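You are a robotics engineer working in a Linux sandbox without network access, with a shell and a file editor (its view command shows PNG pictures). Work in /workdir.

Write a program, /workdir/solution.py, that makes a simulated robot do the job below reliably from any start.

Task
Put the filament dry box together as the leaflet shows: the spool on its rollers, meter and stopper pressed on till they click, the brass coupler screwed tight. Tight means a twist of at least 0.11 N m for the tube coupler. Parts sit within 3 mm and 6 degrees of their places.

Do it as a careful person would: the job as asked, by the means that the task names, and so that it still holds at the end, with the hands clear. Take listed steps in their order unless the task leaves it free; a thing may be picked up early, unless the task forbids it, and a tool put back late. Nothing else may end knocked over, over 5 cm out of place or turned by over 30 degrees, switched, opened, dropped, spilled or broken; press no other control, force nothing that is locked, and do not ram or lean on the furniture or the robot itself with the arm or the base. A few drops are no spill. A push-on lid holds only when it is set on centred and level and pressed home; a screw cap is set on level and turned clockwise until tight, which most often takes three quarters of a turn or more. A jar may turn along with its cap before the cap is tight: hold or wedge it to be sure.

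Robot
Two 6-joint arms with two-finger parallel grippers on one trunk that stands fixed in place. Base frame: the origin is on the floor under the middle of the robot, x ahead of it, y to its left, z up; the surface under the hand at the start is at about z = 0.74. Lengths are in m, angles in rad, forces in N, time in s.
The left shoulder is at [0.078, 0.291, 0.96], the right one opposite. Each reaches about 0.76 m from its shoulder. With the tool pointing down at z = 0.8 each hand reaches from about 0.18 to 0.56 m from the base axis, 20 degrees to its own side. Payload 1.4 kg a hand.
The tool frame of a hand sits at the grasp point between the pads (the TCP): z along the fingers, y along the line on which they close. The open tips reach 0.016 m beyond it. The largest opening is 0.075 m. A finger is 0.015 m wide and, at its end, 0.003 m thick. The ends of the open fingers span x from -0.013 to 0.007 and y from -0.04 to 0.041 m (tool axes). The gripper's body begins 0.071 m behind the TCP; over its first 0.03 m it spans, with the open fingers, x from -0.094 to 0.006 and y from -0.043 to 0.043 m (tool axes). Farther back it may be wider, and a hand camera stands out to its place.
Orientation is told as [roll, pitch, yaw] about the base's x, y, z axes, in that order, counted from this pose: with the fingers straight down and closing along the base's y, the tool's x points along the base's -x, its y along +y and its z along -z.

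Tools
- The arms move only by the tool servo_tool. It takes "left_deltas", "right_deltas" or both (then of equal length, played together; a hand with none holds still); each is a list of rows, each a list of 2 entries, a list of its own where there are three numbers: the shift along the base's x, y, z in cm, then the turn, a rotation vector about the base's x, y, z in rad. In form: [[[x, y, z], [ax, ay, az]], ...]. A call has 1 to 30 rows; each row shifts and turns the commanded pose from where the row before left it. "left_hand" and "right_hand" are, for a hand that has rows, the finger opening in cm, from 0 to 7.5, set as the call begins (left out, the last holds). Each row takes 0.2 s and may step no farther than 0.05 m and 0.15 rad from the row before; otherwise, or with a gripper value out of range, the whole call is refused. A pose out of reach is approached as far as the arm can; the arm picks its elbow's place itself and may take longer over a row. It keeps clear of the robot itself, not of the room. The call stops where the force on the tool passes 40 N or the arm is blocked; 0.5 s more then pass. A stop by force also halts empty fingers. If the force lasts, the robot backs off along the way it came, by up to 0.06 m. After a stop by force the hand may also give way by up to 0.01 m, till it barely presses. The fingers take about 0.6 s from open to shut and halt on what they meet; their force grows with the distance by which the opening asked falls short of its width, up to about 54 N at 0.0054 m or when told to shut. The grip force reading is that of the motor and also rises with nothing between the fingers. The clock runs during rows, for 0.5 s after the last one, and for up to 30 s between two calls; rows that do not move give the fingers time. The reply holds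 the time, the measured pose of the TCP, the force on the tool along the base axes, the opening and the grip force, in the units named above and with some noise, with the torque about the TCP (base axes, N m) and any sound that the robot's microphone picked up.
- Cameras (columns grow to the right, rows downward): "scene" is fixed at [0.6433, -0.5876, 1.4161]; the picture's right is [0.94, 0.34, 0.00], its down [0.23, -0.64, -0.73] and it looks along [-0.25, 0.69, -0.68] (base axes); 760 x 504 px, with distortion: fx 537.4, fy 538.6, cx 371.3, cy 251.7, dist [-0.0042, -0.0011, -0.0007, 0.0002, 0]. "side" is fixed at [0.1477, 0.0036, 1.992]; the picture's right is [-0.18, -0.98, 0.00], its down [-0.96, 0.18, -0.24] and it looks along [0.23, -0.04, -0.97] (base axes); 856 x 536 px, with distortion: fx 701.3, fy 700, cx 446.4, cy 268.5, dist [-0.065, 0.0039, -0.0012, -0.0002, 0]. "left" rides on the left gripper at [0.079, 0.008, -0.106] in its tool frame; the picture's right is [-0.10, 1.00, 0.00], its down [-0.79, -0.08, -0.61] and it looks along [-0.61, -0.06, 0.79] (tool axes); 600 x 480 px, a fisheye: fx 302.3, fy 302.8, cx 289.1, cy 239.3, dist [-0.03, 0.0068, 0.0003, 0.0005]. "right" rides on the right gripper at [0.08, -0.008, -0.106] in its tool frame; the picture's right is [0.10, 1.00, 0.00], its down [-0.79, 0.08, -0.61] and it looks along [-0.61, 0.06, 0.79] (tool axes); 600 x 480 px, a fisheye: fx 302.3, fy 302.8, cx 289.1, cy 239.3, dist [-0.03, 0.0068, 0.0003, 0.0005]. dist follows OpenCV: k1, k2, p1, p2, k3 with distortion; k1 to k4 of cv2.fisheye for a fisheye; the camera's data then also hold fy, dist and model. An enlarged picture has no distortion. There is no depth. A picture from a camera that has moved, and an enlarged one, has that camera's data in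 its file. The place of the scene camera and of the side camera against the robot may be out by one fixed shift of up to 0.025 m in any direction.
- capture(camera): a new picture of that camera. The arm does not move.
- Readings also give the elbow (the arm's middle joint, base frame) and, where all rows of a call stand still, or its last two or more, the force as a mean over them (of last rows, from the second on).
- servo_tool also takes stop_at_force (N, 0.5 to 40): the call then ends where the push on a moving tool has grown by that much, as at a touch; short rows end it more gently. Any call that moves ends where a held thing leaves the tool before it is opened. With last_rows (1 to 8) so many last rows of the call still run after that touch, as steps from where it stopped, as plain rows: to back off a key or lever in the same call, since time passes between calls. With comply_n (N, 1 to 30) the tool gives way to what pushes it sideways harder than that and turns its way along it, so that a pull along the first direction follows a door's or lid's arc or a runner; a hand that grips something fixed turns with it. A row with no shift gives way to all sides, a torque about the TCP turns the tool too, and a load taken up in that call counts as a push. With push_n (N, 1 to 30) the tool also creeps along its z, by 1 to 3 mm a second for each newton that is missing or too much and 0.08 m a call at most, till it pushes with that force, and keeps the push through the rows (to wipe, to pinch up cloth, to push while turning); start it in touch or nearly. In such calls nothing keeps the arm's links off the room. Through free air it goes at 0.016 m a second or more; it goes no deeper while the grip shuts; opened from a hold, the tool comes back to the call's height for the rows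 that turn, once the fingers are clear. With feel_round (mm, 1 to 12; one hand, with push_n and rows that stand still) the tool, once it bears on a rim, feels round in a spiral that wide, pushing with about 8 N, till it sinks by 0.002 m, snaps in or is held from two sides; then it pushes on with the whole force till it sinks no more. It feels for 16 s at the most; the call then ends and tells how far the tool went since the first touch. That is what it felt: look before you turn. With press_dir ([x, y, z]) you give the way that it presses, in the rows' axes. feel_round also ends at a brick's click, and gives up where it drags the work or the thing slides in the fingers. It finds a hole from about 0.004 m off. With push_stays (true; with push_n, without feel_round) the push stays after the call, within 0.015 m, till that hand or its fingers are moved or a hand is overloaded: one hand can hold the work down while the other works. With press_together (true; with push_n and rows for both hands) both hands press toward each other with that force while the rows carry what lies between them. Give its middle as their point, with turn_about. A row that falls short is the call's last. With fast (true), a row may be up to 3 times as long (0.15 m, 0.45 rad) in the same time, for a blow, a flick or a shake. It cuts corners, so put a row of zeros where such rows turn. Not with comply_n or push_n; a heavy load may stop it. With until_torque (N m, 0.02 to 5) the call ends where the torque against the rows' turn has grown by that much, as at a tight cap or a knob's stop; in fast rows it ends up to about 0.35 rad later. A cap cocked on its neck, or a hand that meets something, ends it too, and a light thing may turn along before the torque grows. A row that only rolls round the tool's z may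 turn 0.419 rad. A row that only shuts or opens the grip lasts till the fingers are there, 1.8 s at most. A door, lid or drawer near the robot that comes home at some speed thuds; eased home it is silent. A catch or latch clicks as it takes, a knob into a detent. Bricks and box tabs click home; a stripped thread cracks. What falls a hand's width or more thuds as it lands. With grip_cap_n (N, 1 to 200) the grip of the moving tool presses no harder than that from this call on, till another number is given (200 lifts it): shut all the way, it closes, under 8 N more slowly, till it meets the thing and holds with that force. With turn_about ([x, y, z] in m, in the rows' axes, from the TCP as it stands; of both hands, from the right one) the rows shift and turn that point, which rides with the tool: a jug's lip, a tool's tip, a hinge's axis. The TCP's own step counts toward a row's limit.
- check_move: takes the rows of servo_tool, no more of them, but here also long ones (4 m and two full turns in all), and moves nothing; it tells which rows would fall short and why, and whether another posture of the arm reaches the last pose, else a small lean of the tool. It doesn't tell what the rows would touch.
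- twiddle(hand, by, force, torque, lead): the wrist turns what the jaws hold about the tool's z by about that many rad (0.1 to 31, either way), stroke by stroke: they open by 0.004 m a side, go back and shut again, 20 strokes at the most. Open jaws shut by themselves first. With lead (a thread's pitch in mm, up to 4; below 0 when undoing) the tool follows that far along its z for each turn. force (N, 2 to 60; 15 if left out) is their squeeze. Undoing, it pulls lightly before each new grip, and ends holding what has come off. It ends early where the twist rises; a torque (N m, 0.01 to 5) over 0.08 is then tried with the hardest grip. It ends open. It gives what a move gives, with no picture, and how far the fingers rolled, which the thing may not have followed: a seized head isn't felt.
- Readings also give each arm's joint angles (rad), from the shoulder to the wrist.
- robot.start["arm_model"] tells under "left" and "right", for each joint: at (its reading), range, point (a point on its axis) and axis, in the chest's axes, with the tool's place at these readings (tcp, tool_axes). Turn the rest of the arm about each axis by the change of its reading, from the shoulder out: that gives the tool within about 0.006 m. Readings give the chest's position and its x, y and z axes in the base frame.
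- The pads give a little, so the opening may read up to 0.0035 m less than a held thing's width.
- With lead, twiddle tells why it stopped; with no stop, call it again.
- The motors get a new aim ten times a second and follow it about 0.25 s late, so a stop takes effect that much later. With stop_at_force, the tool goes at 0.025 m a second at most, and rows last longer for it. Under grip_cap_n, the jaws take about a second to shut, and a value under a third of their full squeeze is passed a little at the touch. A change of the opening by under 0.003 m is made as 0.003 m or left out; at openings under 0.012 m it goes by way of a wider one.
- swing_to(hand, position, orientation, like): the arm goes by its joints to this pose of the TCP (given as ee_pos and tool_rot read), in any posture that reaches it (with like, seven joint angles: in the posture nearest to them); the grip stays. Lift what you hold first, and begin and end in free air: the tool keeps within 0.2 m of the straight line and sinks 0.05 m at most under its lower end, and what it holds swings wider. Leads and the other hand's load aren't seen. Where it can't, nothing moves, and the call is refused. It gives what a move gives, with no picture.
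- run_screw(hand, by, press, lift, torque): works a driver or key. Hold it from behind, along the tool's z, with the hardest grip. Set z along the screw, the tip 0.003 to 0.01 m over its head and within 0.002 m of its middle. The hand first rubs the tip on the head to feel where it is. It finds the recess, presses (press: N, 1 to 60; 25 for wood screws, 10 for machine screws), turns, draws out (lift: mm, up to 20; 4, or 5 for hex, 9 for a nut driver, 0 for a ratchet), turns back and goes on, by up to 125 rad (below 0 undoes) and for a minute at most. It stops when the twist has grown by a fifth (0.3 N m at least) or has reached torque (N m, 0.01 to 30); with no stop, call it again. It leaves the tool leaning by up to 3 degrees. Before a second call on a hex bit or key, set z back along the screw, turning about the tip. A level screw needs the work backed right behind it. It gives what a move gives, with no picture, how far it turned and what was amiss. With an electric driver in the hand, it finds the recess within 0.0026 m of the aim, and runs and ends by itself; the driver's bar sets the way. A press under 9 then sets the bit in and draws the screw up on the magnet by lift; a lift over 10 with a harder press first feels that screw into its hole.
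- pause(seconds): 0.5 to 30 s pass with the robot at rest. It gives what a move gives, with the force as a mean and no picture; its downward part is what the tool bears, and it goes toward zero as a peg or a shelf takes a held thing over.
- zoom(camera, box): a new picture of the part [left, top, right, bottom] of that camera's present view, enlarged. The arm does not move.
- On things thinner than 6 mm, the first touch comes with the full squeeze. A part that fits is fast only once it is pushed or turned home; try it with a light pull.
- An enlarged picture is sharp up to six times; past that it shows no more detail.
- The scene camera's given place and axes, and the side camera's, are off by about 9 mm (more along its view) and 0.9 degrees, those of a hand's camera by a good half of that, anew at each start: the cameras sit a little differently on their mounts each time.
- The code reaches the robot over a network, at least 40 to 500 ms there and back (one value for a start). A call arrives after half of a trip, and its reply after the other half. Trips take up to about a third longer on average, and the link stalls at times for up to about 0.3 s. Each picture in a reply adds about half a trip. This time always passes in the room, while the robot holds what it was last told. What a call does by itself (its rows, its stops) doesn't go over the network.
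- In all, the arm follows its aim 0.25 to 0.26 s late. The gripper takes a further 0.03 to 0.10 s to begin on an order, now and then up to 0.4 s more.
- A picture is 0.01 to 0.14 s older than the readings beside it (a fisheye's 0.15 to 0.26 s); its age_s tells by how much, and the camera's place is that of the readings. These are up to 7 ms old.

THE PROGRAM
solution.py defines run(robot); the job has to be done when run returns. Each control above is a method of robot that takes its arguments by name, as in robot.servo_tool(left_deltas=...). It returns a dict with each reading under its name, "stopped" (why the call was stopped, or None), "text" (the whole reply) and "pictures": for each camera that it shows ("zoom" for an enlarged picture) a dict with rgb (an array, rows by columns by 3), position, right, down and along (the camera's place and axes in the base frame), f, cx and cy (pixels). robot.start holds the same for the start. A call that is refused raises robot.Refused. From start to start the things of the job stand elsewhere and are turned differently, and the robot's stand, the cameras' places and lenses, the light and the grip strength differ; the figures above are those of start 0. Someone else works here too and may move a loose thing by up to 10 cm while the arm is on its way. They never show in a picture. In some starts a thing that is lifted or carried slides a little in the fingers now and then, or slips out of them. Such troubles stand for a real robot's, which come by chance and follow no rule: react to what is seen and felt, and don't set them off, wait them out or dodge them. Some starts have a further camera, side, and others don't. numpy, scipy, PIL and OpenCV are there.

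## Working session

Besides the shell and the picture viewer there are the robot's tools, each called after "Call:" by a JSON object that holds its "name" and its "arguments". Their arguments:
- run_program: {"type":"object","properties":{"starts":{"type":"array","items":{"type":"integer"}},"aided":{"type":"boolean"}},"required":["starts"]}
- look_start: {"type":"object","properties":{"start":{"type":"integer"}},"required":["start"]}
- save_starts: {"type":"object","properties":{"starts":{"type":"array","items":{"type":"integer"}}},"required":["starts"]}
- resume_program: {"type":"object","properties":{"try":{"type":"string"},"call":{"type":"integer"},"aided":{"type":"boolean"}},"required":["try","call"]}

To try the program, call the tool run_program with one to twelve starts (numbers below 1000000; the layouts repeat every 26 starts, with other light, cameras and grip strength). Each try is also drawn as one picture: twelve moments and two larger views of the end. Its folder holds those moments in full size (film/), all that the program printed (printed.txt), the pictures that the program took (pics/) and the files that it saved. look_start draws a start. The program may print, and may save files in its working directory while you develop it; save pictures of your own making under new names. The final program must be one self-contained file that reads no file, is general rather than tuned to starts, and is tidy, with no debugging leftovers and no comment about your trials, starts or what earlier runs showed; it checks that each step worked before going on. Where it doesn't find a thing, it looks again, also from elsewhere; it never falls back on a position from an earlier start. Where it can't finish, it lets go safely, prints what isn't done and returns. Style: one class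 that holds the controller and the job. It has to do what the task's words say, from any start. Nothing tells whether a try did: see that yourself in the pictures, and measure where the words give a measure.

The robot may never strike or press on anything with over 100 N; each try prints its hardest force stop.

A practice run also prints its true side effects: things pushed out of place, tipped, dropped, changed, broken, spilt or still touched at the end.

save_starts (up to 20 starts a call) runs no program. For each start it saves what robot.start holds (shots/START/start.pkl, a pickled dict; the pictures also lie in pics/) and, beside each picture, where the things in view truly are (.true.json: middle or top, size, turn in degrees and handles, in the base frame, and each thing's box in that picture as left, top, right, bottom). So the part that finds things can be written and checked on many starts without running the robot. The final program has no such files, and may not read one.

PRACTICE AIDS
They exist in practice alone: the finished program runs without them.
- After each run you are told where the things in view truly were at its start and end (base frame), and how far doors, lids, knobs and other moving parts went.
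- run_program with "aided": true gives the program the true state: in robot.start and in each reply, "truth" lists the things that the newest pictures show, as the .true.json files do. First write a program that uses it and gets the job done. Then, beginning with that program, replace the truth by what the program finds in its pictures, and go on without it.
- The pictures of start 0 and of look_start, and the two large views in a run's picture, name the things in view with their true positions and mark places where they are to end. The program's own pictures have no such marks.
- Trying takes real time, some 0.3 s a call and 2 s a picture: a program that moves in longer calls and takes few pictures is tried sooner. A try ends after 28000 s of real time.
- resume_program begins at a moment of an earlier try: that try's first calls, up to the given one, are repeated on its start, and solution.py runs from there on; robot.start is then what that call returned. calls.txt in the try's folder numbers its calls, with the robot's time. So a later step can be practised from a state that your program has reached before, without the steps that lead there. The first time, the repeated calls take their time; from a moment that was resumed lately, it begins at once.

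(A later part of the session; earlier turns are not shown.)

```bash
cd /workdir && cat src/g_control.py
```

```text
# ---------------------------------------------------------------- the robot and its job

OPEN = 0.075
STRIDE = np.array([0.07, 0.07, 0.08, 0.1, 0.1, 0.13])      # joint travel in one row
PADDING = 0.015                                            # clearance kept on the way
STANDOFF = 0.045                                           # from here the fingers come straight in on a part
LIFT = 0.03                                                # a part is raised this far before it is carried off
SPARE = 0.02                                               # the fingers open this much wider than a part
STROKE = 22                                                # steps of ten degrees in a full stroke of the wrist
ATTEMPTS = 10                                              # for each part
HARD_TO_TURN = 2.5                                         # cost of screwing that is worth turning the hood round for
DETOUR = 2.0                                               # cost of putting a part down on its way
LIKELY = 0.55                                              # least score of a thing that is searched for
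SURE, CLEAR, PLAIN = 0.22, 0.45, 0.6                       # shares of edges found: the least that counts, good, very good
GLIMPSE = 0.1                                              # a view with less of a thing's edges can't tell that it is gone
OFF_LEVEL = 0.005                                          # how far a level thing may seem to lean
ASTRAY = (0.019, 0.09)                                     # a hand that stays so far from its aim has met something
ASKEW = 8 * DEG                                            # a part that is put aside this much off its stand rights itself
FAR_SWIVELS = (0.35, -0.35, 0.7, -0.7, 1.05, -1.05)        # a part that isn't found in the fingers is looked for at these angles
HOVER = 0.003                                              # a part is last lined up this far over the rim of its seat
HANDY = list(itertools.product([0.36], (-0.15, 0, 0.15)))                      # near these places parts are put aside
ALL_OVER = list(itertools.product((0.28, 0.42), np.arange(-0.4, 0.3, 0.1)))    # and near these if that is of no use


class Trouble(Exception):
    """A step that can't be done as things stand."""


class Bump(Trouble):
    """A touch where none was expected."""


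class NoWay(Trouble):
    """A place that an arm can't get to."""


def new_thing(name, frame):
    """carrier: the thing in whose seat it sits; fast: whether it is snapped or screwed home; turned: how far, so far."""
    return Record(name=name, kind=KINDS[name.split()[0]], pose=frame, carrier=None, fast=False, turned=0.0)


def is_home(thing):
    return thing.carrier is not None and (thing.fast or thing.kind.name not in FASTENED)


def is_bound(thing):
    """Whether a part can't have shifted on its carrier."""
    return thing.fast or thing.turned > 0.3


def is_level(thing):
    return thing.name == "base" or thing.name == "hood" and thing.carrier is not None and thing.pose[2, 2] > np.cos(3 * DEG)


def unseat(thing):
    thing.carrier, thing.fast, thing.turned = None, False, 0.0


def top_of(thing):
    return carry(thing.pose, Z * thing.kind.shape.high[2])


def cheapest(plans):
    return min(plans, key=lambda plan: plan.cost, default=Record(cost=np.inf))


def rides_on(thing, carrier):
    return thing.carrier is not None and (thing.carrier is carrier or rides_on(thing.carrier, carrier))


class DryBoxJob:
    def __init__(self, robot):
        self.robot = robot
        self.random = np.random.default_rng(0)
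        self.heard = ""
        self.arms = [self.new_arm(name, side) for name, side in (("left", 1), ("right", -1))]
        self.things, self.lost, self.board = {}, [], None
        self.unseen = UNSEEN
        self.sightings, self.views = [], []
        self.read(robot.start)

    # ------------------------------------------------------------ moving

    def new_arm(self, name, side):
        start = self.robot.start
        points, picture = start["arm_model"][name]["point"], start["pictures"][name]
        foot = shift(np.add(start["chest position"], [*points[0][:2], points[1][2]]))
        tool = self.reported_tool(start, name)
        mount = inverse(tool) @ lens_pose(picture)
        return Record(name=name, side=side, foot=foot, errors=np.zeros(len(ERROR_SPREAD)), held=None,
                      command=solve_joints(inverse(foot) @ tool), play=FRICTION_LAG.copy(),
                      sense=np.zeros(6), load=0.0, engaged=False, adrift=False, mishaps=[],
                      lens={key: picture[key] for key in ("f", "fy", "cx", "cy", "dist", "model")},
                      size=np.array(picture["rgb"].shape[1::-1]), reported_mount=mount, mount=mount, tones=[])

    @staticmethod
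    def reported_tool(reply, name):
        rotation = Rotation.from_euler("xyz", reply[name + "_tool_rot"]).as_matrix() @ np.diag([-1, 1, -1])
        return pose(rotation, reply[name + "_ee_pos"])

    def read(self, reply):
        self.reply = reply
        self.heard += reply.get("text", "")
        for arm in self.arms:
            arm.reading = solve_joints(inverse(arm.foot) @ self.reported_tool(reply, arm.name))
            arm.joints = arm.reading - BACKLASH * np.tanh((arm.command - arm.reading) / 0.003)
            if arm.held is not None:
                arm.held.pose = true_tool(arm) @ arm.grasp
            arm.opening = reply[arm.name + "_opening"]
            arm.force = np.array(reply.get(arm.name + "_mean force", reply[arm.name + "_ft_force"]))
            arm.torque = np.array(reply[arm.name + "_wrist_torque"])

    def send(self, arm, commands, **options):
        """Play joint commands as rows of the servo."""
        rows, last = [], link_frames(arm.command)[-1]
        for command, tool in zip(commands, link_frames(np.array(commands))[-1]):
            step, last = between(last, tool), tool
            parts = int(max(length(step[:3]) / 0.048, length(step[3:]) / 0.145)) + 1
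            rows += [(command, [list(step[:3] * 100 / parts), list(step[3:] / parts)])] * parts
        for k in range(0, len(rows), 30):
            try:
                reply = self.robot.servo_tool(**{arm.name + "_deltas": [row for _, row in rows[k:k + 30]]}, **options)
            except self.robot.Refused as refusal:
                raise NoWay(f"a move of the {arm.name} arm was refused ({refusal})") from refusal
            arm.command = rows[k:k + 30][-1][0]
            self.read(reply)
            stopped = reply["stopped"] or ("out of reach" if "out of reach" in reply["text"] else "")
            if stopped:
                for each in self.arms:
                    each.adrift = True
                self.regain(arm)
            if arm.held is not None and arm.opening < arm.width - 4 * MM:
                thing, arm.held, arm.load = arm.held, None, 0.0
                raise self.missing(thing, "slipped out of the fingers")
            if stopped:
                arm.engaged = True
                raise Bump(f"the {arm.name} arm was stopped ({stopped})")

    def missing(self, thing, how="is not where it was"):
        """Note that a thing has to be looked for, after what it is bound to; returns the trouble to raise."""
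        self.lost += [thing.carrier] * is_bound(thing) + [thing]
        return Trouble(f"the {thing.name} {how}")

    def regain(self, arm):
        """After a stop the servo's aim is unknown: set it anew to where the arm stands."""
        arm.command, arm.sense, arm.adrift = arm.reading, np.zeros(6), False
        with contextlib.suppress(self.robot.Refused):
            self.read(self.robot.swing_to(hand=arm.name, position=self.reply[arm.name + "_ee_pos"],
                                          orientation=self.reply[arm.name + "_tool_rot"],
                                          like=self.reply[arm.name + "_joint angles"]))

    @staticmethod
    def give(arm, joints, point, force):
        """How far the joints' aim has to lead them for the tool to exert a force at a point of its frame."""
        return tool_slopes(arm, joints, carry(true_tool(arm, joints), point))[:3].T @ force / STIFFNESS

    def slack(self, arm, joints):
        """The lead of the joints' aim at which they bear the load and their friction is idle."""
        if arm.held is None:
            return np.zeros(6)
        return self.give(arm, joints, carry(arm.grasp, arm.held.kind.shape.centre), Z * arm.load)

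    def drive(self, arm, path, fine=False, free=True, **options):
        """Take the links along a path of joint angles, leading each joint by its friction lag.

        On a fine move a joint that keeps its direction keeps its lag. In free air the lag that is left at the end
        refines what is known of the friction.
        """
        path = np.array(path)
        moving = np.abs(path - arm.joints).max(0) > (1e-4 if fine else 0.002)
        commands, before, lag, earlier = [arm.command], arm.joints, arm.command - arm.joints, arm.sense
        for joints in path:
            arm.sense = np.where(moving & (np.abs(joints - before) > 1e-5), np.sign(joints - before), arm.sense)
            lead = np.where(fine & (arm.sense == earlier), lag, self.slack(arm, joints) + friction_lag(arm, joints))
            commands.append(np.where(moving, joints + lead, commands[-1]))
            before = joints
        self.send(arm, commands[1:] + commands[-1:] * 2, **options)
        astray, strain = (length(between(true_tool(arm), true_tool(arm, aim)).reshape(2, 3)) / ASTRAY
                          for aim in (before, arm.command - self.slack(arm, before)))
        if free and astray.max() > 1 and strain.max() > 0.7:
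            self.regain(arm)
            arm.engaged = True
            raise Bump(f"the {arm.name} hand met something")
        if free and not fine:
            arm.play = arm.play + 0.2 * np.clip(before - arm.joints, -0.01, 0.01) * moving * arm.sense

    def glide(self, arm, goal, pace=0.012, **options):
        """Take the tool to a pose along a straight line, by so many metres a row."""
        start = true_tool(arm)
        step = between(start, goal)
        count = int(max(length(step[:3]), length(step[3:]) * 0.2) / pace) + 1
        path = joints_for(arm, np.array([nudged(start, step * k / count) for k in range(count + 1)]))
        if joint_room(path[1:]).min() < np.clip(joint_room(path[0]), -0.02, 0.005):
            raise NoWay(f"the {arm.name} arm doesn't reach there")
        self.drive(arm, path[1:] - path[0] + arm.joints, **options)

    def settle(self, arm, goal, point=PAD, within=(0.7 * MM, 2 * MM, 0.03), tries=6, fall=Z):
        """Bring a point of the tool to its place at a goal, within a level, a vertical and an angular tolerance.

        The level error is what would be left at the goal's height, going there along fall. Every joint that moves
        adds scatter, the more if it turns back, so only those move that are worth it. Returns whether any did.
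        """
        weigh = np.eye(6)
        weigh[:2, 2] = -fall[:2] / fall[2]
        weigh /= np.repeat(within, [2, 1, 3])[:, None]
        for done in range(tries):
            tool = true_tool(arm)
            error = weigh @ np.r_[carry(goal, point) - carry(tool, point), between(tool, goal)[3:]]
            slopes = weigh @ tool_slopes(arm, arm.joints, carry(tool, point))
            options = []
            for chosen in itertools.product((0, 1), repeat=6):
                used = slopes * chosen
                step = np.linalg.solve(used.T @ used + np.eye(6) * 400, used.T @ error)
                scatter = np.where(step * arm.sense > 0, 0.0012, 0.0028) * length(used.T)
                options.append((length(np.r_[error - used @ step, scatter]), step))
            step = min(options, key=lambda option: option[0])[1]
            if length(error) < 1 or not step.any():
                return done > 0
            self.drive(arm, [arm.joints + step], fine=True)
        return True

    def relax(self, arm):
        """Take the strain out of an arm that touches something."""
        arm.sense = np.zeros(6)
        self.send(arm, [arm.joints + self.slack(arm, arm.joints)] * 2)

    def grip(self, arm, opening, **options):
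        self.send(arm, [arm.command], **{arm.name + "_hand": min(opening, OPEN) * 100}, **options)

    def obstacles(self, *excepted):
        solids = FURNITURE + self.unseen + (placed(self.board.kind.solids, self.board.pose) if self.board else [])
        sought = self.lost[:1] if self.unseen else []
        for thing in self.things.values():
            if all(thing is not other for other in [*excepted, *sought, *(arm.held for arm in self.arms)]):
                solids = solids + placed(thing.kind.solids, thing.pose)
        return solids

    def balls_of(self, arm, opening=None):
        """The hand and what it holds, as balls in the tool frame."""
        balls = hand_balls(arm.opening if opening is None else opening)
        if arm.held is None:
            return balls
        load = arm.held.kind.balls
        return np.r_[balls, np.c_[carry(arm.grasp, load[:, :3]), load[:, 3]]]

    def route(self, arm, goal, balls):
        """Joint waypoints of a short clear way to a goal; a part is carried low and level."""
        def clear(origins, targets):
            path = origins[:, None] + (targets - origins)[:, None] * np.linspace(0, 1, 15)[1:, None]
            gone = [np.abs(path - end).max(-1) for end in (start, goal)]
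            needed = np.minimum(padding, np.minimum(ends[0] + 0.06 * gone[0], ends[1] + 0.06 * gone[1]) - MM)
            return (arm_clearance(arm, path.reshape(-1, 6), balls, solids).reshape(needed.shape) >= needed).all(1)

        def passable(way):
            marks = np.concatenate([way[:1]] + [strides(a, b, 0.5) for a, b in zip(way, way[1:])])
            return clear(marks[:-1], marks[1:]).all()

        def cost(way):
            rows = (np.abs(np.diff(way, axis=0)) / STRIDE).max(1).sum() + len(way)
            if arm.held is None:
                return rows
            tools = true_tool(arm, np.r_[way, np.add(way[1:], way[:-1]) / 2])
            tilt = length(tools[:, None, 2, :3] - tools[[0, len(way) - 1], 2, :3]).min(1).max()
            return rows + 100 * tools[:, 2, 3].max() + 400 * arm.held.kind.size * tilt

        if joint_room(goal) < 0:
            raise NoWay(f"the {arm.name} arm doesn't reach there")
        solids, start = self.obstacles(), arm.joints
        ends = arm_clearance(arm, np.array([start, goal]), balls, solids)
        for padding in (PADDING, PADDING, 0.7 * PADDING, 0.7 * PADDING):
            if passable([start, goal]):
                return [goal]
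            first, last = (self.raised_from(arm, end, balls, solids, clear) for end in (start, goal))
            ways = sorted([[start, a, goal] for a in (*first, *last)] + [[start, a, b, goal] for a in first for b in last], key=cost)
            for way in ways[:40] + ways[40::len(ways) // 120 + 1]:
                if passable(way):
                    return way[1:]
        raise NoWay(f"no clear way for the {arm.name} arm")

    def raised_from(self, arm, end, balls, solids, clear):
        """Postures above a posture that can be reached from it in one clear move."""
        tool = true_tool(arm, end)
        heights = self.random.uniform(0.01, max(0.05, 1.12 - tool[2, 3]), 300)
        steps = self.random.normal(size=(300, 6)) * heights[:, None] * [0.35, 0.35, 0, 1, 1, 1] + heights[:, None] * np.r_[Z, 0, 0, 0]
        steps[::2, 3:5] *= 0.2
        joints = joints_for(arm, np.array([nudged(tool, step) for step in steps]))
        joints = joints[joint_room(joints) > 0.06][:80]
        joints = joints[arm_clearance(arm, joints, balls, solids) > PADDING][:30]
        return joints[clear(np.tile(end, (len(joints), 1)), joints)] if len(joints) else joints

    def travel(self, arm, goal, opening=None):
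        """Go to a posture by a clear way, easing in and out of each leg."""
        if arm.adrift:
            self.regain(arm)
        way = [arm.joints] + self.route(arm, goal, self.balls_of(arm, max(arm.opening, opening or 0)))
        path = []
        for start, end in zip(way, way[1:]):
            count = int(1.3 * (np.abs(end - start) / STRIDE).max()) + 2
            shares = np.arange(1, count + 1) / count
            path += list(start + (end - start) * (shares - 0.6 * np.sin(2 * np.pi * shares) / (2 * np.pi))[:, None])
        self.drive(arm, path, **({} if opening is None else {arm.name + "_hand": opening * 100}))

    def park(self, arm):
        tool = standing([0.25, 0.5 * arm.side, 0.985], arm.side * 45 * DEG) @ spin(Y * np.pi)
        goal = joints_for(arm, tool)
        if np.abs(goal - arm.joints).max() > 0.15:
            self.travel(arm, goal)

    def nearest_first(self, frame):
        return sorted(self.arms, key=lambda arm: -arm.side * frame[1, 3])

    def choose(self, arm):
        """Make room for one arm to work."""
        self.park(self.arms[arm is self.arms[0]])

    # ------------------------------------------------------------ looking

    def picture(self, arm, box=None):
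        """A view from a hand's camera, whole or enlarged."""
        reply = self.robot.capture(camera=arm.name) if box is None else self.robot.zoom(camera=arm.name, box=box)
        picture = reply["pictures"][arm.name if box is None else "zoom"]
        tone = wood_tone(picture["rgb"]) if box is None or not arm.tones else None
        if tone is not None and self.board is None:
            arm.tones.append(tone)
        lens = arm.lens if box is None else {key: picture[key] for key in ("f", "cx", "cy")}
        return self.posed(Record(rgb=picture["rgb"], lens=lens, arm=arm, joints=arm.joints, opening=arm.opening))

    @staticmethod
    def posed(view):
        """The view with its camera's pose and colour balance as they are known by now."""
        tool = true_tool(view.arm, view.joints)
        view.pose, view.blurs, view.open = tool @ view.arm.mount, {}, None
        view.blockers = [(fingers_shape(round(view.opening, 3)), tool), (PALM, tool), (STAND, np.eye(4))]
        view.tone = np.median(view.arm.tones or [np.full(3, 5.1)], 0).astype(np.float32)
        return view

    def look_at(self, arm, point, radius):
        """An enlarged view of the ball around a point."""
        local = carry(inverse(true_tool(arm) @ arm.mount), point)
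        half = np.clip(arm.lens["f"] * np.arcsin(min(1, radius / length(local))), 50, 200)
        middle = np.clip(project(arm.lens, local), half, arm.size - half)
        return self.picture(arm, [int(value) for value in np.r_[middle - half, middle + half]])

    def sight_fingers(self, arm, views):
        """Find how the camera really sits on the hand from pictures of the open fingers; returns how well they show it."""
        for view in views:
            view.pose, view.blockers = arm.reported_mount, [(PALM, np.eye(4))]
        starts = block((-6, 0, 6), (-6, 0, 6), (-12, 0, 12)) * MM @ arm.reported_mount[:3, :3].T
        found = max((fit(fingers_shape(OPEN), shift(start), views, [0.006] * 6, (8, 5, 3, 2, 1, 0.7), 300, np.eye(4))
                     for start in starts), key=lambda each: each.support)
        found = fit(fingers_shape(OPEN), found.pose, views, [0.006] * 6, (2, 1, 0.7), prior=np.eye(4))
        arm.mount = inverse(found.pose) @ arm.reported_mount
        return found.support
```

```bash
cd /workdir && sed -n 400,560p runs/037_start37/log.txt | cut -c1-200
```

```text
[629 1056s]   hold open 20.4 sup 0.39 seen 0.57 moved [  0.   -0.   -0.3  -1.2 -14.4  -1.5]
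[630 1056s]   refit hood sup 0.53 seen 0.09 moved [-0.6 -0.6 -3.3 -0.5 -0.2  3.3]
[630 1056s]   entered True [0.2 4.4] 0.3deg [([-75.4, -17.8, 163.5], 98.0, 0)]
[632 1060s]   stroke 1 [ -0.8  -0.7  -0.3  -2.3   2.5 -37.7] F [-4.8  3.   4.3] T [ 0. 90. 80.] [(10.0, 0.909), (94.0, 0.837)]
[633 1061s]   stroke 1 [  0.6  -0.4   0.1   3.2  -0.6 -52.5] F [-4.8  3.5  4.1] T [-50.  80.  50.] [(6.0, 0.909), (94.0, 0.837)]
[637 1066s]   refit hood sup 0.53 seen 0.10 moved [-1.1 -0.2  1.7  1.4 -0.9 -1.4]
[637 1066s]   refit coupler sup 0.57 seen 0.73 moved [-0.2  0.9 -1.1  8.9 12.2 -0.1]
[637 1066s]   judge coupler seated [0.2 5.1] 0.6deg False 0.01 [([-74.4, -17.9, 163.5], 92.0, 0)]
[637 1066s] TAKE coupler left cost 4.46 width 22 tilt 30 to hood
[639 1070s]   refit coupler sup 0.75 seen 0.70 moved [-0.4 -0.5  0.7 -4.3 -4.7 17.8]
[641 1073s]   settle [ 0.9 -2.8  0.1] -> [-0.1  1.4  0.3 16.8 -0.9  4.3] 1 steps
[643 1075s]   refit coupler sup 0.54 seen 0.69 moved [-0.7  0.4 -2.4 -1.9  6.1  6.2]
[644 1076s]   settle [-0.3  1.8 -2.4] -> [-1.1  0.2 -0.4 -6.3  7.4  9.1] 1 steps
[647 1081s]   stroke 1 [  0.   -0.2   0.8  -4.6  -2.8 -52.5] F [ 4.  -3.6  4.9] T [ 70. -30.  50.] [(4.0, 0.909), (94.0, 0.837)]
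[648 1082s]   stroke 1 [ -0.3   0.   -0.    0.2  -1.7 -45.3] F [ 4.1 -2.9  4.5] T [  0. -60.  60.] [(1.0, 0.909), (94.0, 0.837)]
[649 1084s]   stroke 1 [ -0.2   0.3  -0.1  -1.6  -0.9 -50. ] F [ 3.7 -3.   4.7] T [60. 10. 30.] [(-2.0, 0.909), (94.0, 0.837)]
[650 1085s]   stroke 1 [ -0.1   0.    0.   -0.6   1.2 -45.8] F [ 3.6 -3.1  4.3] T [ 30.  60. 100.] [(-4.0, 0.909), (94.0, 0.837)]
[651 1087s]   stroke 5 [  -0.4    1.2   -0.2    1.3    0.2 -242.7] F [ 3.3 -2.6  4.5] T [40. 80. 90.] [(-18.0, 0.909), (94.0, 0.837)]
[652 1089s]   stroke 5 [   0.6    1.3   -0.1   -0.9    4.9 -246.2] F [ 3.5 -2.5  4.3] T [-60. -10.  70.] [(-32.0, 0.909), (94.0, 0.837)]
[653 1091s]   stroke 5 [  -0.3    0.5   -0.3    0.5   -9.6 -241.8] F [ 3.7 -2.7  4.5] T [ 50.  80. 140.] [(-45.0, 0.909), (94.0, 0.837)]
[654 1093s]   stroke 5 [  -0.     0.7   -1.9   -0.9    4.  -242.9] F [-4.   1.8  3.3] T [-90.  60.  90.] [(-59.0, 0.909), (94.0, 0.837)]
[655 1095s]   stroke 5 [   0.5    0.8   -0.1   -0.8   -2.  -241.8] F [-4.   1.8  4.2] T [-110.  140.   90.] [(-73.0, 0.909), (94.0, 0.837)]
[656 1097s]   stroke 5 [   1.     0.1    0.1   -0.1   -3.1 -244.5] F [-4.7  1.7  4.3] T [-70. 170. 100.] [(-86.0, 0.909), (94.0, 0.837)]
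[657 1099s]   stroke 5 [   0.7   -0.     0.6    4.5   -2.9 -241.9] F [-4.4  1.5  3.9] T [ 10. 160. 110.] [(-100.0, 0.909), (94.0, 0.838)]
[658 1101s]   stroke 5 [   0.8   -0.5    0.1    0.7   -3.9 -248. ] F [-4.3  1.3  3.6] T [ 30. 200. 110.] [(-114.0, 0.909), (94.0, 0.838)]
[659 1103s]   stroke 4 [   1.3   -0.6    0.5   -1.8    2.9 -195.6] F [-4.7  1.3  3. ] T [ 70. 140. 100.] [(-125.0, 0.909), (94.0, 0.838)]
Trying again: the left hand met something.
[665 1110s] TAKE coupler left cost 4.31 width 22 tilt 31 to hood
[668 1118s]   refit coupler sup 0.77 seen 0.70 moved [-1.3  0.5 -0.5 -4.8 29.7  9.9]
[669 1120s]   settle [-0.6  1.   0.3] -> [-0.6  1.   0.3  7.   2.9 -3.6] 0 steps
[671 1122s]   refit coupler sup 0.46 seen 0.70 moved [-0.2  0.3 -1.1 -1.4  0.3  2.8]
[673 1125s]   settle [0.3 0.9 2.8] -> [-0.5 -0.3 -0.2 -5.9 -0.9  0.3] 2 steps
[676 1129s]   stroke 1 [ -0.1  -0.1   0.1   0.6  -2.1 -45.2] F [ 3.9 -2.9  5. ] T [-70. -50.  60.] [(-128.0, 0.909), (94.0, 0.837)]
[677 1131s]   stroke 1 [ -0.2   0.4  -0.1  -1.6   0.4 -52.9] F [ 4.1 -3.7  5.1] T [ 20. -50.  70.] [(-131.0, 0.909), (94.0, 0.837)]
[678 1132s]   stroke 1 [ -0.1   0.    0.1  -0.2  -1.9 -45. ] F [ 4.1 -3.3  4.8] T [ 70. -70.  80.] [(-134.0, 0.909), (94.0, 0.837)]
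[679 1133s]   stroke 1 [ -0.1   0.1  -0.    1.7   0.8 -51.9] F [ 3.8 -3.3  4.7] T [-20. -20.  70.] [(-137.0, 0.909), (94.0, 0.837)]
[680 1135s]   stroke 5 [  -0.5    0.8   -0.3   -2.     2.7 -238.6] F [ 3.6 -2.6  4.4] T [-120.  -20.   60.] [(-150.0, 0.909), (94.0, 0.837)]
[681 1137s]   stroke 5 [  -0.2    1.1    0.2    0.9    3.3 -244.9] F [ 3.7 -2.3  4.2] T [-60.  10.  60.] [(-164.0, 0.909), (94.0, 0.837)]
[682 1139s]   stroke 5 [   0.3    0.9   -0.2   -0.9    5.4 -246.1] F [ 3.6 -2.2  4. ] T [-60. -10.  70.] [(-179.0, 0.909), (94.0, 0.837)]
[683 1141s]   stroke 5 [   0.     0.5   -2.    -2.4   -2.2 -238.9] F [-2.4  1.1  4. ] T [-80.  20.  60.] [(168.0, 0.908), (94.0, 0.837)]
[684 1143s]   stroke 5 [   0.4    0.8   -0.5   -3.1   -2.6 -243.9] F [-4.   2.   3.9] T [-60. 170.  80.] [(154.0, 0.908), (94.0, 0.837)]
[685 1145s]   stroke 5 [   1.     0.7    0.1   -0.9   -1.5 -242.9] F [-4.7  1.8  4.2] T [  0. 150. 110.] [(140.0, 0.908), (94.0, 0.837)]
[686 1147s]   stroke 5 [   0.2   -0.5    0.1    4.8   -5.9 -243.7] F [-4.2  1.6  4.3] T [  0. 120.  80.] [(126.0, 0.908), (94.0, 0.838)]
[687 1149s]   stroke 5 [   1.7    0.3    0.3   -0.9    0.4 -248. ] F [-4.8  1.9  4.3] T [110. 140.  50.] [(111.0, 0.908), (94.0, 0.837)]
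[688 1152s]   stroke 5 [   1.3   -0.7    0.7   -2.    -2.1 -241.4] F [-5.2  1.3  4.3] T [ 80. 130.  80.] [(97.0, 0.908), (94.0, 0.838)]
Trying again: the left hand met something.
[694 1159s] TAKE coupler left cost 4.38 width 22 tilt 41 to hood
[697 1167s]   refit coupler sup 0.65 seen 0.70 moved [-2.7 -1.3  0.4 -5.1 22.8 25.1]
[699 1170s]   settle [-0.4  0.2  4.5] -> [-0.8  0.6  1.6  0.3 -3.5  2.6] 1 steps
[701 1171s]   refit coupler sup 0.50 seen 0.71 moved [ 0.1  0.3 -0.5  0.4 -1.6 11.4]
[706 1178s]   settle [-1.   2.6 -8.4] -> [ 1.2 -0.8  1.1 14.5 12.3  5.9] 5 steps
[709 1182s]   stroke 1 [ -0.4  -0.   -1.9  -2.2   0.3 -56.4] F [ 4.4 -4.4  4. ] T [130.  60.  60.] [(94.0, 0.908), (94.0, 0.837)]
[710 1184s]   stroke 1 [ -0.3   0.1  -0.2   0.8  -1.3 -42.9] F [ 3.8 -3.7  4.6] T [70.  0. 20.] [(91.0, 0.908), (94.0, 0.837)]
[711 1185s]   stroke 1 [ -0.4   0.5   0.2  -0.1  -3.1 -54.2] F [ 3.9 -3.6  4.5] T [190. 100.  70.] [(88.0, 0.908), (94.0, 0.837)]
[712 1186s]   stroke 1 [ -0.2   0.2   0.    3.1  -0.2 -37.4] F [ 3.6 -3.2  4.5] T [80.  0. 90.] [(86.0, 0.908), (94.0, 0.837)]
[713 1188s]   stroke 5 [  -0.7    1.7   -0.4   -2.1    4.  -245.4] F [ 2.7 -3.1  4.2] T [-30. -50.  70.] [(72.0, 0.908), (94.0, 0.837)]
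[714 1190s]   stroke 5 [  -0.5    1.6   -0.2   -0.9    1.3 -242.6] F [ 3.  -2.4  3.9] T [-90. -20.  90.] [(58.0, 0.908), (94.0, 0.837)]
[715 1192s]   stroke 5 [   0.5    1.7   -0.2    1.1    5.3 -239.7] F [ 2.6 -2.   4. ] T [-130.   40.   80.] [(44.0, 0.908), (94.0, 0.837)]
[716 1194s]   stroke 5 [   0.6    1.9   -0.1   -2.    -3.7 -244.9] F [ 2.8 -1.6  3.9] T [-40.  30.  80.] [(30.0, 0.908), (94.0, 0.837)]
[717 1196s]   stroke 5 [   0.5    1.5   -2.    -2.6   -2.5 -240. ] F [-2.9  1.2  4.5] T [-50.  70.  80.] [(16.0, 0.908), (94.0, 0.837)]
[718 1198s]   stroke 5 [   1.4    1.1   -0.    -6.9   -3.  -244.8] F [-4.5  1.4  5.6] T [-40.  90.  60.] [(2.0, 0.908), (94.0, 0.837)]
[719 1200s]   stroke 5 [   1.7    0.1    0.5    5.6    1.5 -250.3] F [-4.7  1.5  5.4] T [-10. 100.  90.] [(-12.0, 0.908), (94.0, 0.837)]
[720 1202s]   stroke 5 [   2.1    0.6    0.5   -2.5   -3.3 -238.9] F [-4.4  1.3  5.1] T [-10. 150. 100.] [(-26.0, 0.908), (94.0, 0.837)]
[721 1204s]   stroke 5 [   2.2   -0.5    0.4    2.7   -7.1 -243.5] F [-4.5  1.2  4.4] T [100. 160. 120.] [(-40.0, 0.908), (94.0, 0.838)]
[722 1206s]   stroke 2 [  0.9  -0.2   0.3   0.4  -2.2 -96.5] F [-4.5  1.4  4.3] T [ 20. 190.  70.] [(-46.0, 0.908), (94.0, 0.838)]
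Trying again: the left hand met something.
[729 1215s] TAKE coupler left cost 4.51 width 22 tilt 30 to hood
[731 1221s]   refit coupler sup 0.76 seen 0.69 moved [-1.8  0.7  0.9 -8.1  0.7 30.1]
[732 1223s]   settle [ 1.2 -0.  -1.6] -> [ 1.2 -0.  -1.6  3.3  0.9 -0.1] 0 steps
[734 1225s]   refit coupler sup 0.53 seen 0.69 moved [-0.6  0.7 -2.5  0.5  4.6  6.5]
[737 1229s]   settle [-1.4  1.1 -3.6] -> [-0.2  0.3 -0.6 -1.2 -8.   7.9] 3 steps
[740 1234s]   stroke 1 [ -0.7  -0.4   0.9  -4.2  -4.9 -48.4] F [ 4.5 -3.4  4.9] T [160.  80.  90.] [(-48.0, 0.908), (94.0, 0.837)]
[741 1235s]   stroke 1 [ -0.    0.4   0.    1.5   1.4 -46.9] F [ 4.1 -3.5  4.6] T [ 40. -20.  80.] [(-51.0, 0.908), (94.0, 0.837)]
[742 1236s]   stroke 1 [ -0.    0.4  -0.3  -1.9   1.5 -54.2] F [ 4.  -3.4  4.4] T [ 40. -80.  50.] [(-54.0, 0.908), (94.0, 0.837)]
[743 1237s]   stroke 1 [  0.    0.2   0.1  -1.3   3.1 -44.7] F [ 4.  -3.4  4.3] T [-10. -90. 100.] [(-57.0, 0.908), (94.0, 0.837)]
[744 1239s]   stroke 5 [  -0.4    1.4   -0.2   -3.1    1.7 -246.2] F [ 3.5 -3.   4.2] T [-40. -30.  70.] [(-71.0, 0.908), (94.0, 0.837)]
[745 1241s]   stroke 5 [  -0.2    1.2   -0.2    2.    -5.4 -238.1] F [ 4.  -2.6  4.2] T [-90.  50.  80.] [(-84.0, 0.908), (94.0, 0.837)]
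[746 1244s]   stroke 5 [   0.6    1.4    0.1   -1.     3.1 -247.1] F [ 3.9 -2.4  4. ] T [-30.  10.  90.] [(-98.0, 0.908), (94.0, 0.837)]
[747 1246s]   stroke 5 [   0.3    1.4   -2.2   -1.3    1.3 -244.9] F [-3.6  1.3  4.6] T [-120.   60.   80.] [(-112.0, 0.908), (94.0, 0.837)]
[748 1248s]   stroke 5 [   0.9    0.6   -0.3   -7.1   -7.7 -236.9] F [-4.9  1.9  5. ] T [-130.    0.  100.] [(-126.0, 0.908), (94.0, 0.837)]
[749 1250s]   stroke 5 [   1.     0.6    0.3    3.6   -0.2 -245.6] F [-4.7  1.6  4.2] T [-40.  60.  80.] [(-139.0, 0.908), (94.0, 0.837)]
[750 1252s]   stroke 5 [   1.3   -0.     0.3   -7.2   -5.4 -247.8] F [-4.7  1.6  4.4] T [ 10. 190.  70.] [(-154.0, 0.908), (94.0, 0.837)]
[751 1254s]   stroke 5 [   1.4    0.1    0.2    1.9   -3.8 -243. ] F [-4.9  1.2  4.4] T [ 50. 180.  80.] [(-167.0, 0.908), (94.0, 0.838)]
[752 1256s]   stroke 3 [   0.9   -0.2    0.4   -0.2   -7.5 -147.6] F [-4.1  1.1  4.7] T [ 70. 130.  60.] [(-176.0, 0.908), (94.0, 0.838)]
Trying again: the left hand met something.
[759 1264s] TAKE coupler left cost 4.14 width 22 tilt 31 to hood
[761 1271s]   refit coupler sup 0.76 seen 0.70 moved [-3.  -2.1  0.3 -1.1 28.  10.8]
[764 1275s]   settle [ 1.7 -1.5  1.2] -> [-0.8  1.1  1.   9.6 -0.2  5.4] 2 steps
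[766 1277s]   refit coupler sup 0.45 seen 0.69 moved [-0.8 -0.6 -1.8 -1.7  4.7  5.1]
[770 1282s]   settle [1.4 0.1 4.5] -> [-0.6 -0.1 -1.1 -9.1 -0.2 -1.8] 4 steps
[773 1287s]   stroke 1 [ -0.4  -0.4   0.7  -4.   -4.4 -54.4] F [ 4.5 -3.6  5.2] T [160.  90.  80.] [(-179.0, 0.908), (94.0, 0.837)]
[774 1288s]   stroke 1 [  0.    0.2  -0.    3.6  -0.3 -41.6] F [ 4.  -3.1  4.9] T [20.  0. 60.] [(179.0, 0.908), (94.0, 0.837)]
[775 1290s]   stroke 1 [ -0.2   0.3   0.   -2.7   3.9 -48.1] F [ 3.7 -2.9  4.6] T [-10. -90.  80.] [(176.0, 0.908), (94.0, 0.837)]
[776 1291s]   stroke 1 [ -0.    0.2  -0.    0.5   2.9 -47.8] F [ 3.3 -3.   4.5] T [-60. -50.  70.] [(174.0, 0.907), (94.0, 0.837)]
[777 1293s]   stroke 5 [  -0.6    1.7   -0.4   -2.7   -7.4 -246.7] F [ 3.2 -2.8  4.6] T [ 40. -60.  90.] [(160.0, 0.907), (94.0, 0.837)]
[778 1295s]   stroke 5 [   0.2    1.     0.     0.2    0.8 -237.3] F [ 3.5 -2.7  4.1] T [-80.   0.  70.] [(146.0, 0.907), (94.0, 0.837)]
[779 1297s]   stroke 5 [   0.3    1.5   -0.1    1.3    3.5 -241.2] F [ 3.2 -1.6  4.2] T [-200.   90.   60.] [(132.0, 0.907), (94.0, 0.837)]
[780 1299s]   stroke 5 [   0.2    1.8    0.4   -2.8   -5.7 -245.1] F [ 0.6 -0.4  0.9] T [-150.   10.   70.] [(118.0, 0.907), (94.0, 0.838)]
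[781 1301s]   stroke 5 [   1.2    0.7   -2.6    2.     0.3 -241.4] F [-4.   2.2  4.6] T [-130.   40.   60.] [(105.0, 0.907), (94.0, 0.837)]
[782 1303s]   stroke 5 [   1.6    1.4   -0.     1.6    1.  -248.5] F [-4.6  1.5  4.8] T [10. 90. 60.] [(90.0, 0.907), (94.0, 0.837)]
[783 1305s]   stroke 5 [   1.5   -0.1    0.4   -7.1   -3.4 -246.7] F [-4.9  1.6  4.8] T [-30.  70. 110.] [(76.0, 0.907), (94.0, 0.837)]
[784 1307s]   stroke 5 [   2.     0.1   -0.     8.4   -5.3 -239.3] F [-5.3  1.4  4.6] T [ 30. 180.  90.] [(63.0, 0.907), (94.0, 0.837)]
[785 1309s]   stroke 4 [   0.8   -0.9    0.6   -5.3   -3.9 -194. ] F [-5.3  1.6  4.8] T [ 70. 160.  80.] [(52.0, 0.907), (94.0, 0.838)]
Trying again: the left hand met something.
[791 1316s] TAKE coupler left cost 4.21 width 22 tilt 41 to hood
[794 1325s]   refit coupler sup 0.67 seen 0.69 moved [-2.  -0.6 -2.2 -3.  40.  16.3]
[795 1326s]   settle [-0.  -0.   2.7] -> [-0.  -0.   2.7  2.8 -5.6 -2.1] 0 steps
[797 1328s]   refit coupler sup 0.43 seen 0.64 moved [-1.  -0.3  0.2  0.6 -3.1  6.8]
[800 1333s]   settle [ 0.   2.  -2.2] -> [  0.6  -0.8   0.7 -12.3  -9.9  -3.2] 3 steps
[803 1337s]   stroke 1 [ -0.1  -0.5   0.2  -3.8  -1.8 -45.8] F [ 4.2 -3.8  4.2] T [100.   0.  70.] [(49.0, 0.907), (94.0, 0.837)]
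[804 1339s]   stroke 1 [ -0.2   0.2   0.    0.3   1.4 -47.5] F [ 3.8 -3.4  4.7] T [ 60. -40.  50.] [(47.0, 0.907), (94.0, 0.837)]
[805 1340s]   stroke 1 [ -0.3   0.2   0.2   0.9  -2.8 -51. ] F [ 3.7 -3.4  4. ] T [30. 10. 50.] [(44.0, 0.907), (94.0, 0.837)]
[806 1341s]   stroke 1 [ -0.2   0.3  -0.1   0.    1.  -46.5] F [ 3.6 -3.3  4.3] T [-70. -70.  70.] [(41.0, 0.907), (94.0, 0.837)]
[807 1343s]   stroke 5 [  -0.7    2.5   -0.4   -2.3    6.1 -240.8] F [ 2.6 -2.6  4. ] T [-90. -90.  60.] [(27.0, 0.907), (94.0, 0.837)]
[808 1345s]   stroke 5 [  -0.9    1.2   -0.1    0.1   -7.7 -243.7] F [ 3.  -2.4  3.9] T [-60. -20.  90.] [(14.0, 0.907), (94.0, 0.837)]
[809 1347s]   stroke 5 [   0.4    2.5   -0.1   -1.2    2.5 -245.8] F [ 3.9 -2.2  3.8] T [-40.   0. 120.] [(0.0, 0.907), (94.0, 0.837)]
[810 1349s]   stroke 5 [   0.6    1.5   -0.    -0.6   -0.7 -236.1] F [ 3.5 -1.4  3.8] T [-170.  130.  110.] [(-14.0, 0.907), (94.0, 0.837)]
[811 1351s]   stroke 5 [   1.3    2.3   -2.1    3.     6.2 -250.1] F [-3.9  1.4  4.8] T [-70.  40. 100.] [(-28.0, 0.907), (94.0, 0.837)]
[812 1353s]   stroke 5 [   1.4    1.    -0.1   -6.    -2.7 -240.6] F [-4.5  2.3  5.3] T [-130.   90.   80.] [(-42.0, 0.907), (94.0, 0.837)]
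[813 1355s]   stroke 5 [   2.     1.3    0.3   -5.8   -3.9 -242.9] F [-4.3  2.   5.9] T [-100.   70.   70.] [(-56.0, 0.907), (94.0, 0.837)]
[814 1357s]   stroke 5 [   1.1   -0.8    0.6    5.6   -8.  -243.3] F [-4.1  1.1  5.4] T [ 30. 200. 120.] [(-69.0, 0.907), (94.0, 0.838)]
[815 1359s]   stroke 5 [   2.6   -0.1    0.5    0.9   -2.5 -246.1] F [-4.6  1.1  4.9] T [ 80. 200.  80.] [(-83.0, 0.907), (94.0, 0.838)]
[816 1361s]   stroke 2 [  1.   -0.8   0.3   3.2  -2.9 -98.5] F [-4.6  1.1  4.5] T [120. 130.  60.] [(-89.0, 0.907), (94.0, 0.838)]
[820 1365s]   refit hood sup 0.42 seen 0.22 moved [ 2.4 -1.7  2.9 -7.2 -0.5  3.6]
[820 1365s]   refit coupler sup 0.64 seen 0.64 moved [ -1.3  -0.1  -1.7   1.3  31.9 -16. ]
[820 1365s]   judge coupler seated [2.  1.4] 0.4deg False 2.29 [([-76.4, -17.7, 161.5], -3.0, 0)]
[820 1365s] TAKE coupler left cost 4.37 width 22 tilt 30 to hood
[823 1375s]   refit coupler sup 0.73 seen 0.62 moved [-3.9 -2.3  0.4 -6.8 10.3 14.4]
[825 1378s]   settle [ 3.5  1.1 -1.3] -> [ 0.1 -0.3  2.5  9.3 -0.6 -2.8] 1 steps
[827 1380s]   refit coupler sup 0.54 seen 0.57 moved [-1.  -0.4 -2.2 -3.4  7.9  2.7]
[829 1383s]   settle [-2.4  1.2 -3.4] -> [-1.3  0.6  0.7  1.9  4.7  2. ] 2 steps
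[832 1387s]   stroke 1 [ -0.6  -0.6   0.6  -3.5  -6.6 -49.4] F [ 4.3 -3.4  5.2] T [-50. -80.  50.] [(-91.0, 0.907), (94.0, 0.837)]
[833 1388s]   stroke 1 [ -0.1   0.6  -0.2  -1.7   0.8 -44.8] F [ 3.8 -3.4  5.2] T [ 40. -60.  60.] [(-94.0, 0.907), (94.0, 0.837)]
[834 1389s]   stroke 1 [ -0.    0.4   0.1   0.    4.3 -46.7] F [ 3.9 -3.1  4.9] T [-110. -140.   80.] [(-97.0, 0.907), (94.0, 0.837)]
[835 1390s]   stroke 1 [  0.1   0.2  -0.1  -1.    8.  -44.6] F [ 3.4 -2.6  4.7] T [-120. -120.   50.] [(-99.0, 0.907), (94.0, 0.837)]
[836 1392s]   stroke 5 [  -0.8    1.5   -0.1   -0.6   -1.6 -249.6] F [ 3.  -2.4  4.5] T [-110.  -60.  100.] [(-114.0, 0.907), (94.0, 0.837)]
[837 1394s]   stroke 5 [  -0.2    1.4   -0.1   -0.9    1.9 -244.1] F [ 3.7 -2.1  4.4] T [-70.  20. 100.] [(-128.0, 0.907), (94.0, 0.837)]
[838 1396s]   stroke 5 [   0.2    1.5    0.1   -1.1   -1.9 -241.3] F [ 3.7 -1.9  4.2] T [-120.   60.   90.] [(-142.0, 0.907), (94.0, 0.837)]
[839 1398s]   stroke 5 [   0.4    1.7   -2.2   -1.5    2.  -246.2] F [-0.7  0.1  4.7] T [-60.  80. 100.] [(-156.0, 0.907), (94.0, 0.837)]
[840 1400s]   stroke 5 [   1.1    1.5   -0.4   -1.6   -7.4 -241.8] F [-5.4  1.9  4.4] T [ 0. 10. 80.] [(-170.0, 0.907), (94.0, 0.837)]
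[841 1402s]   stroke 5 [   0.8    0.2   -0.1    0.6   -7.7 -240.7] F [-4.1  1.8  4.8] T [-30. 150.  70.] [(176.0, 0.906), (94.0, 0.837)]
[842 1404s]   stroke 5 [   1.8    0.7    0.1    6.5    3.1 -246.9] F [-5.1  1.7  4.6] T [ 40.   0. 100.] [(162.0, 0.906), (94.0, 0.837)]
[843 1406s]   stroke 5 [   1.9   -0.2    0.6    1.6   -2.3 -244.4] F [-4.7  1.6  4.4] T [ 60. 110.  90.] [(148.0, 0.906), (94.0, 0.837)]
[844 1409s]   stroke 5 [   2.3    0.2    0.5   -7.8    1.7 -245.3] F [-5.   1.3  3.9] T [120. 130.  90.] [(133.0, 0.906), (94.0, 0.838)]
Trying again: the left hand met something.
[850 1416s] TAKE coupler left cost 4.71 width 22 tilt 41 to hood
[853 1425s]   refit coupler sup 0.61 seen 0.58 moved [ -4.9  -2.7  -0.8 -26.4  28.7  16.6]
[855 1428s]   settle [ 0.4 -1.9 -2.2] -> [ 0.8  0.   1.9  8.8 -6.2  2.7] 1 steps
[857 1430s]   refit coupler sup 0.44 seen 0.57 moved [ 0.2 -0.3 -1.   1.7 -8.3  1.6]
[862 1437s]   settle [ 0.4  3.3 -4.2] -> [ -0.6   0.6  -2.3   0.   -4.4 -11.3] 5 steps
[865 1441s]   stroke 1 [ -0.8  -0.5   0.7  -7.6  -3.4 -41.9] F [ 4.  -3.9  4.6] T [  40. -110.  130.] [(138.0, 0.906), (94.0, 0.837)]
[866 1442s]   stroke 1 [ -0.3   0.4  -0.2   1.7  -2.3 -51. ] F [ 3.1 -3.8  4.8] T [-30. -60.  70.] [(135.0, 0.906), (94.0, 0.837)]
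[867 1443s]   stroke 1 [ -0.1   0.2   0.1  -4.4   7.7 -43.9] F [ 3.1 -2.9  4.5] T [ -90. -130.   90.] [(133.0, 0.906), (94.0, 0.837)]
[868 1444s]   stroke 1 [ -0.4   0.3  -0.1   7.3   4.2 -55.2] F [ 2.8 -2.6  4.3] T [-40. -90. 120.] [(131.0, 0.906), (94.0, 0.837)]
[869 1447s]   stroke 5 [  -0.9    2.8    0.1   -3.2    5.3 -244. ] F [ 2.5 -2.9  4.3] T [-80. -80.  60.] [(118.0, 0.906), (94.0, 0.837)]
[870 1449s]   stroke 5 [  -0.5    1.9   -0.5    0.7    1.  -238.4] F [ 3.1 -1.7  4.2] T [-130.    0.  100.] [(104.0, 0.906), (94.0, 0.837)]
[871 1451s]   stroke 5 [   0.2    2.7   -0.3   -1.3   -2.4 -242. ] F [ 2.5 -1.5  4.2] T [-90.  50. 140.] [(91.0, 0.906), (94.0, 0.837)]
[872 1453s]   stroke 5 [   0.7    1.9   -0.     0.3   -0.2 -239.4] F [ 2.5 -1.1  4.2] T [-150.  110.  100.] [(77.0, 0.906), (94.0, 0.837)]
[873 1455s]   stroke 5 [   1.2    3.2   -2.1   -2.9    0.3 -244.9] F [-4.9  2.3  5.7] T [-100.   40.   80.] [(63.0, 0.906), (94.0, 0.837)]
[874 1457s]   stroke 5 [   2.2    1.5    0.    -1.    -3.8 -244.4] F [-4.9  2.5  6.5] T [-10.  10.  80.] [(49.0, 0.906), (94.0, 0.837)]
[875 1459s]   stroke 5 [   2.5    1.7    0.2   -6.5   -3.3 -239.3] F [-4.8  2.1  5.7] T [  0.  50. 140.] [(36.0, 0.906), (94.0, 0.837)]
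```

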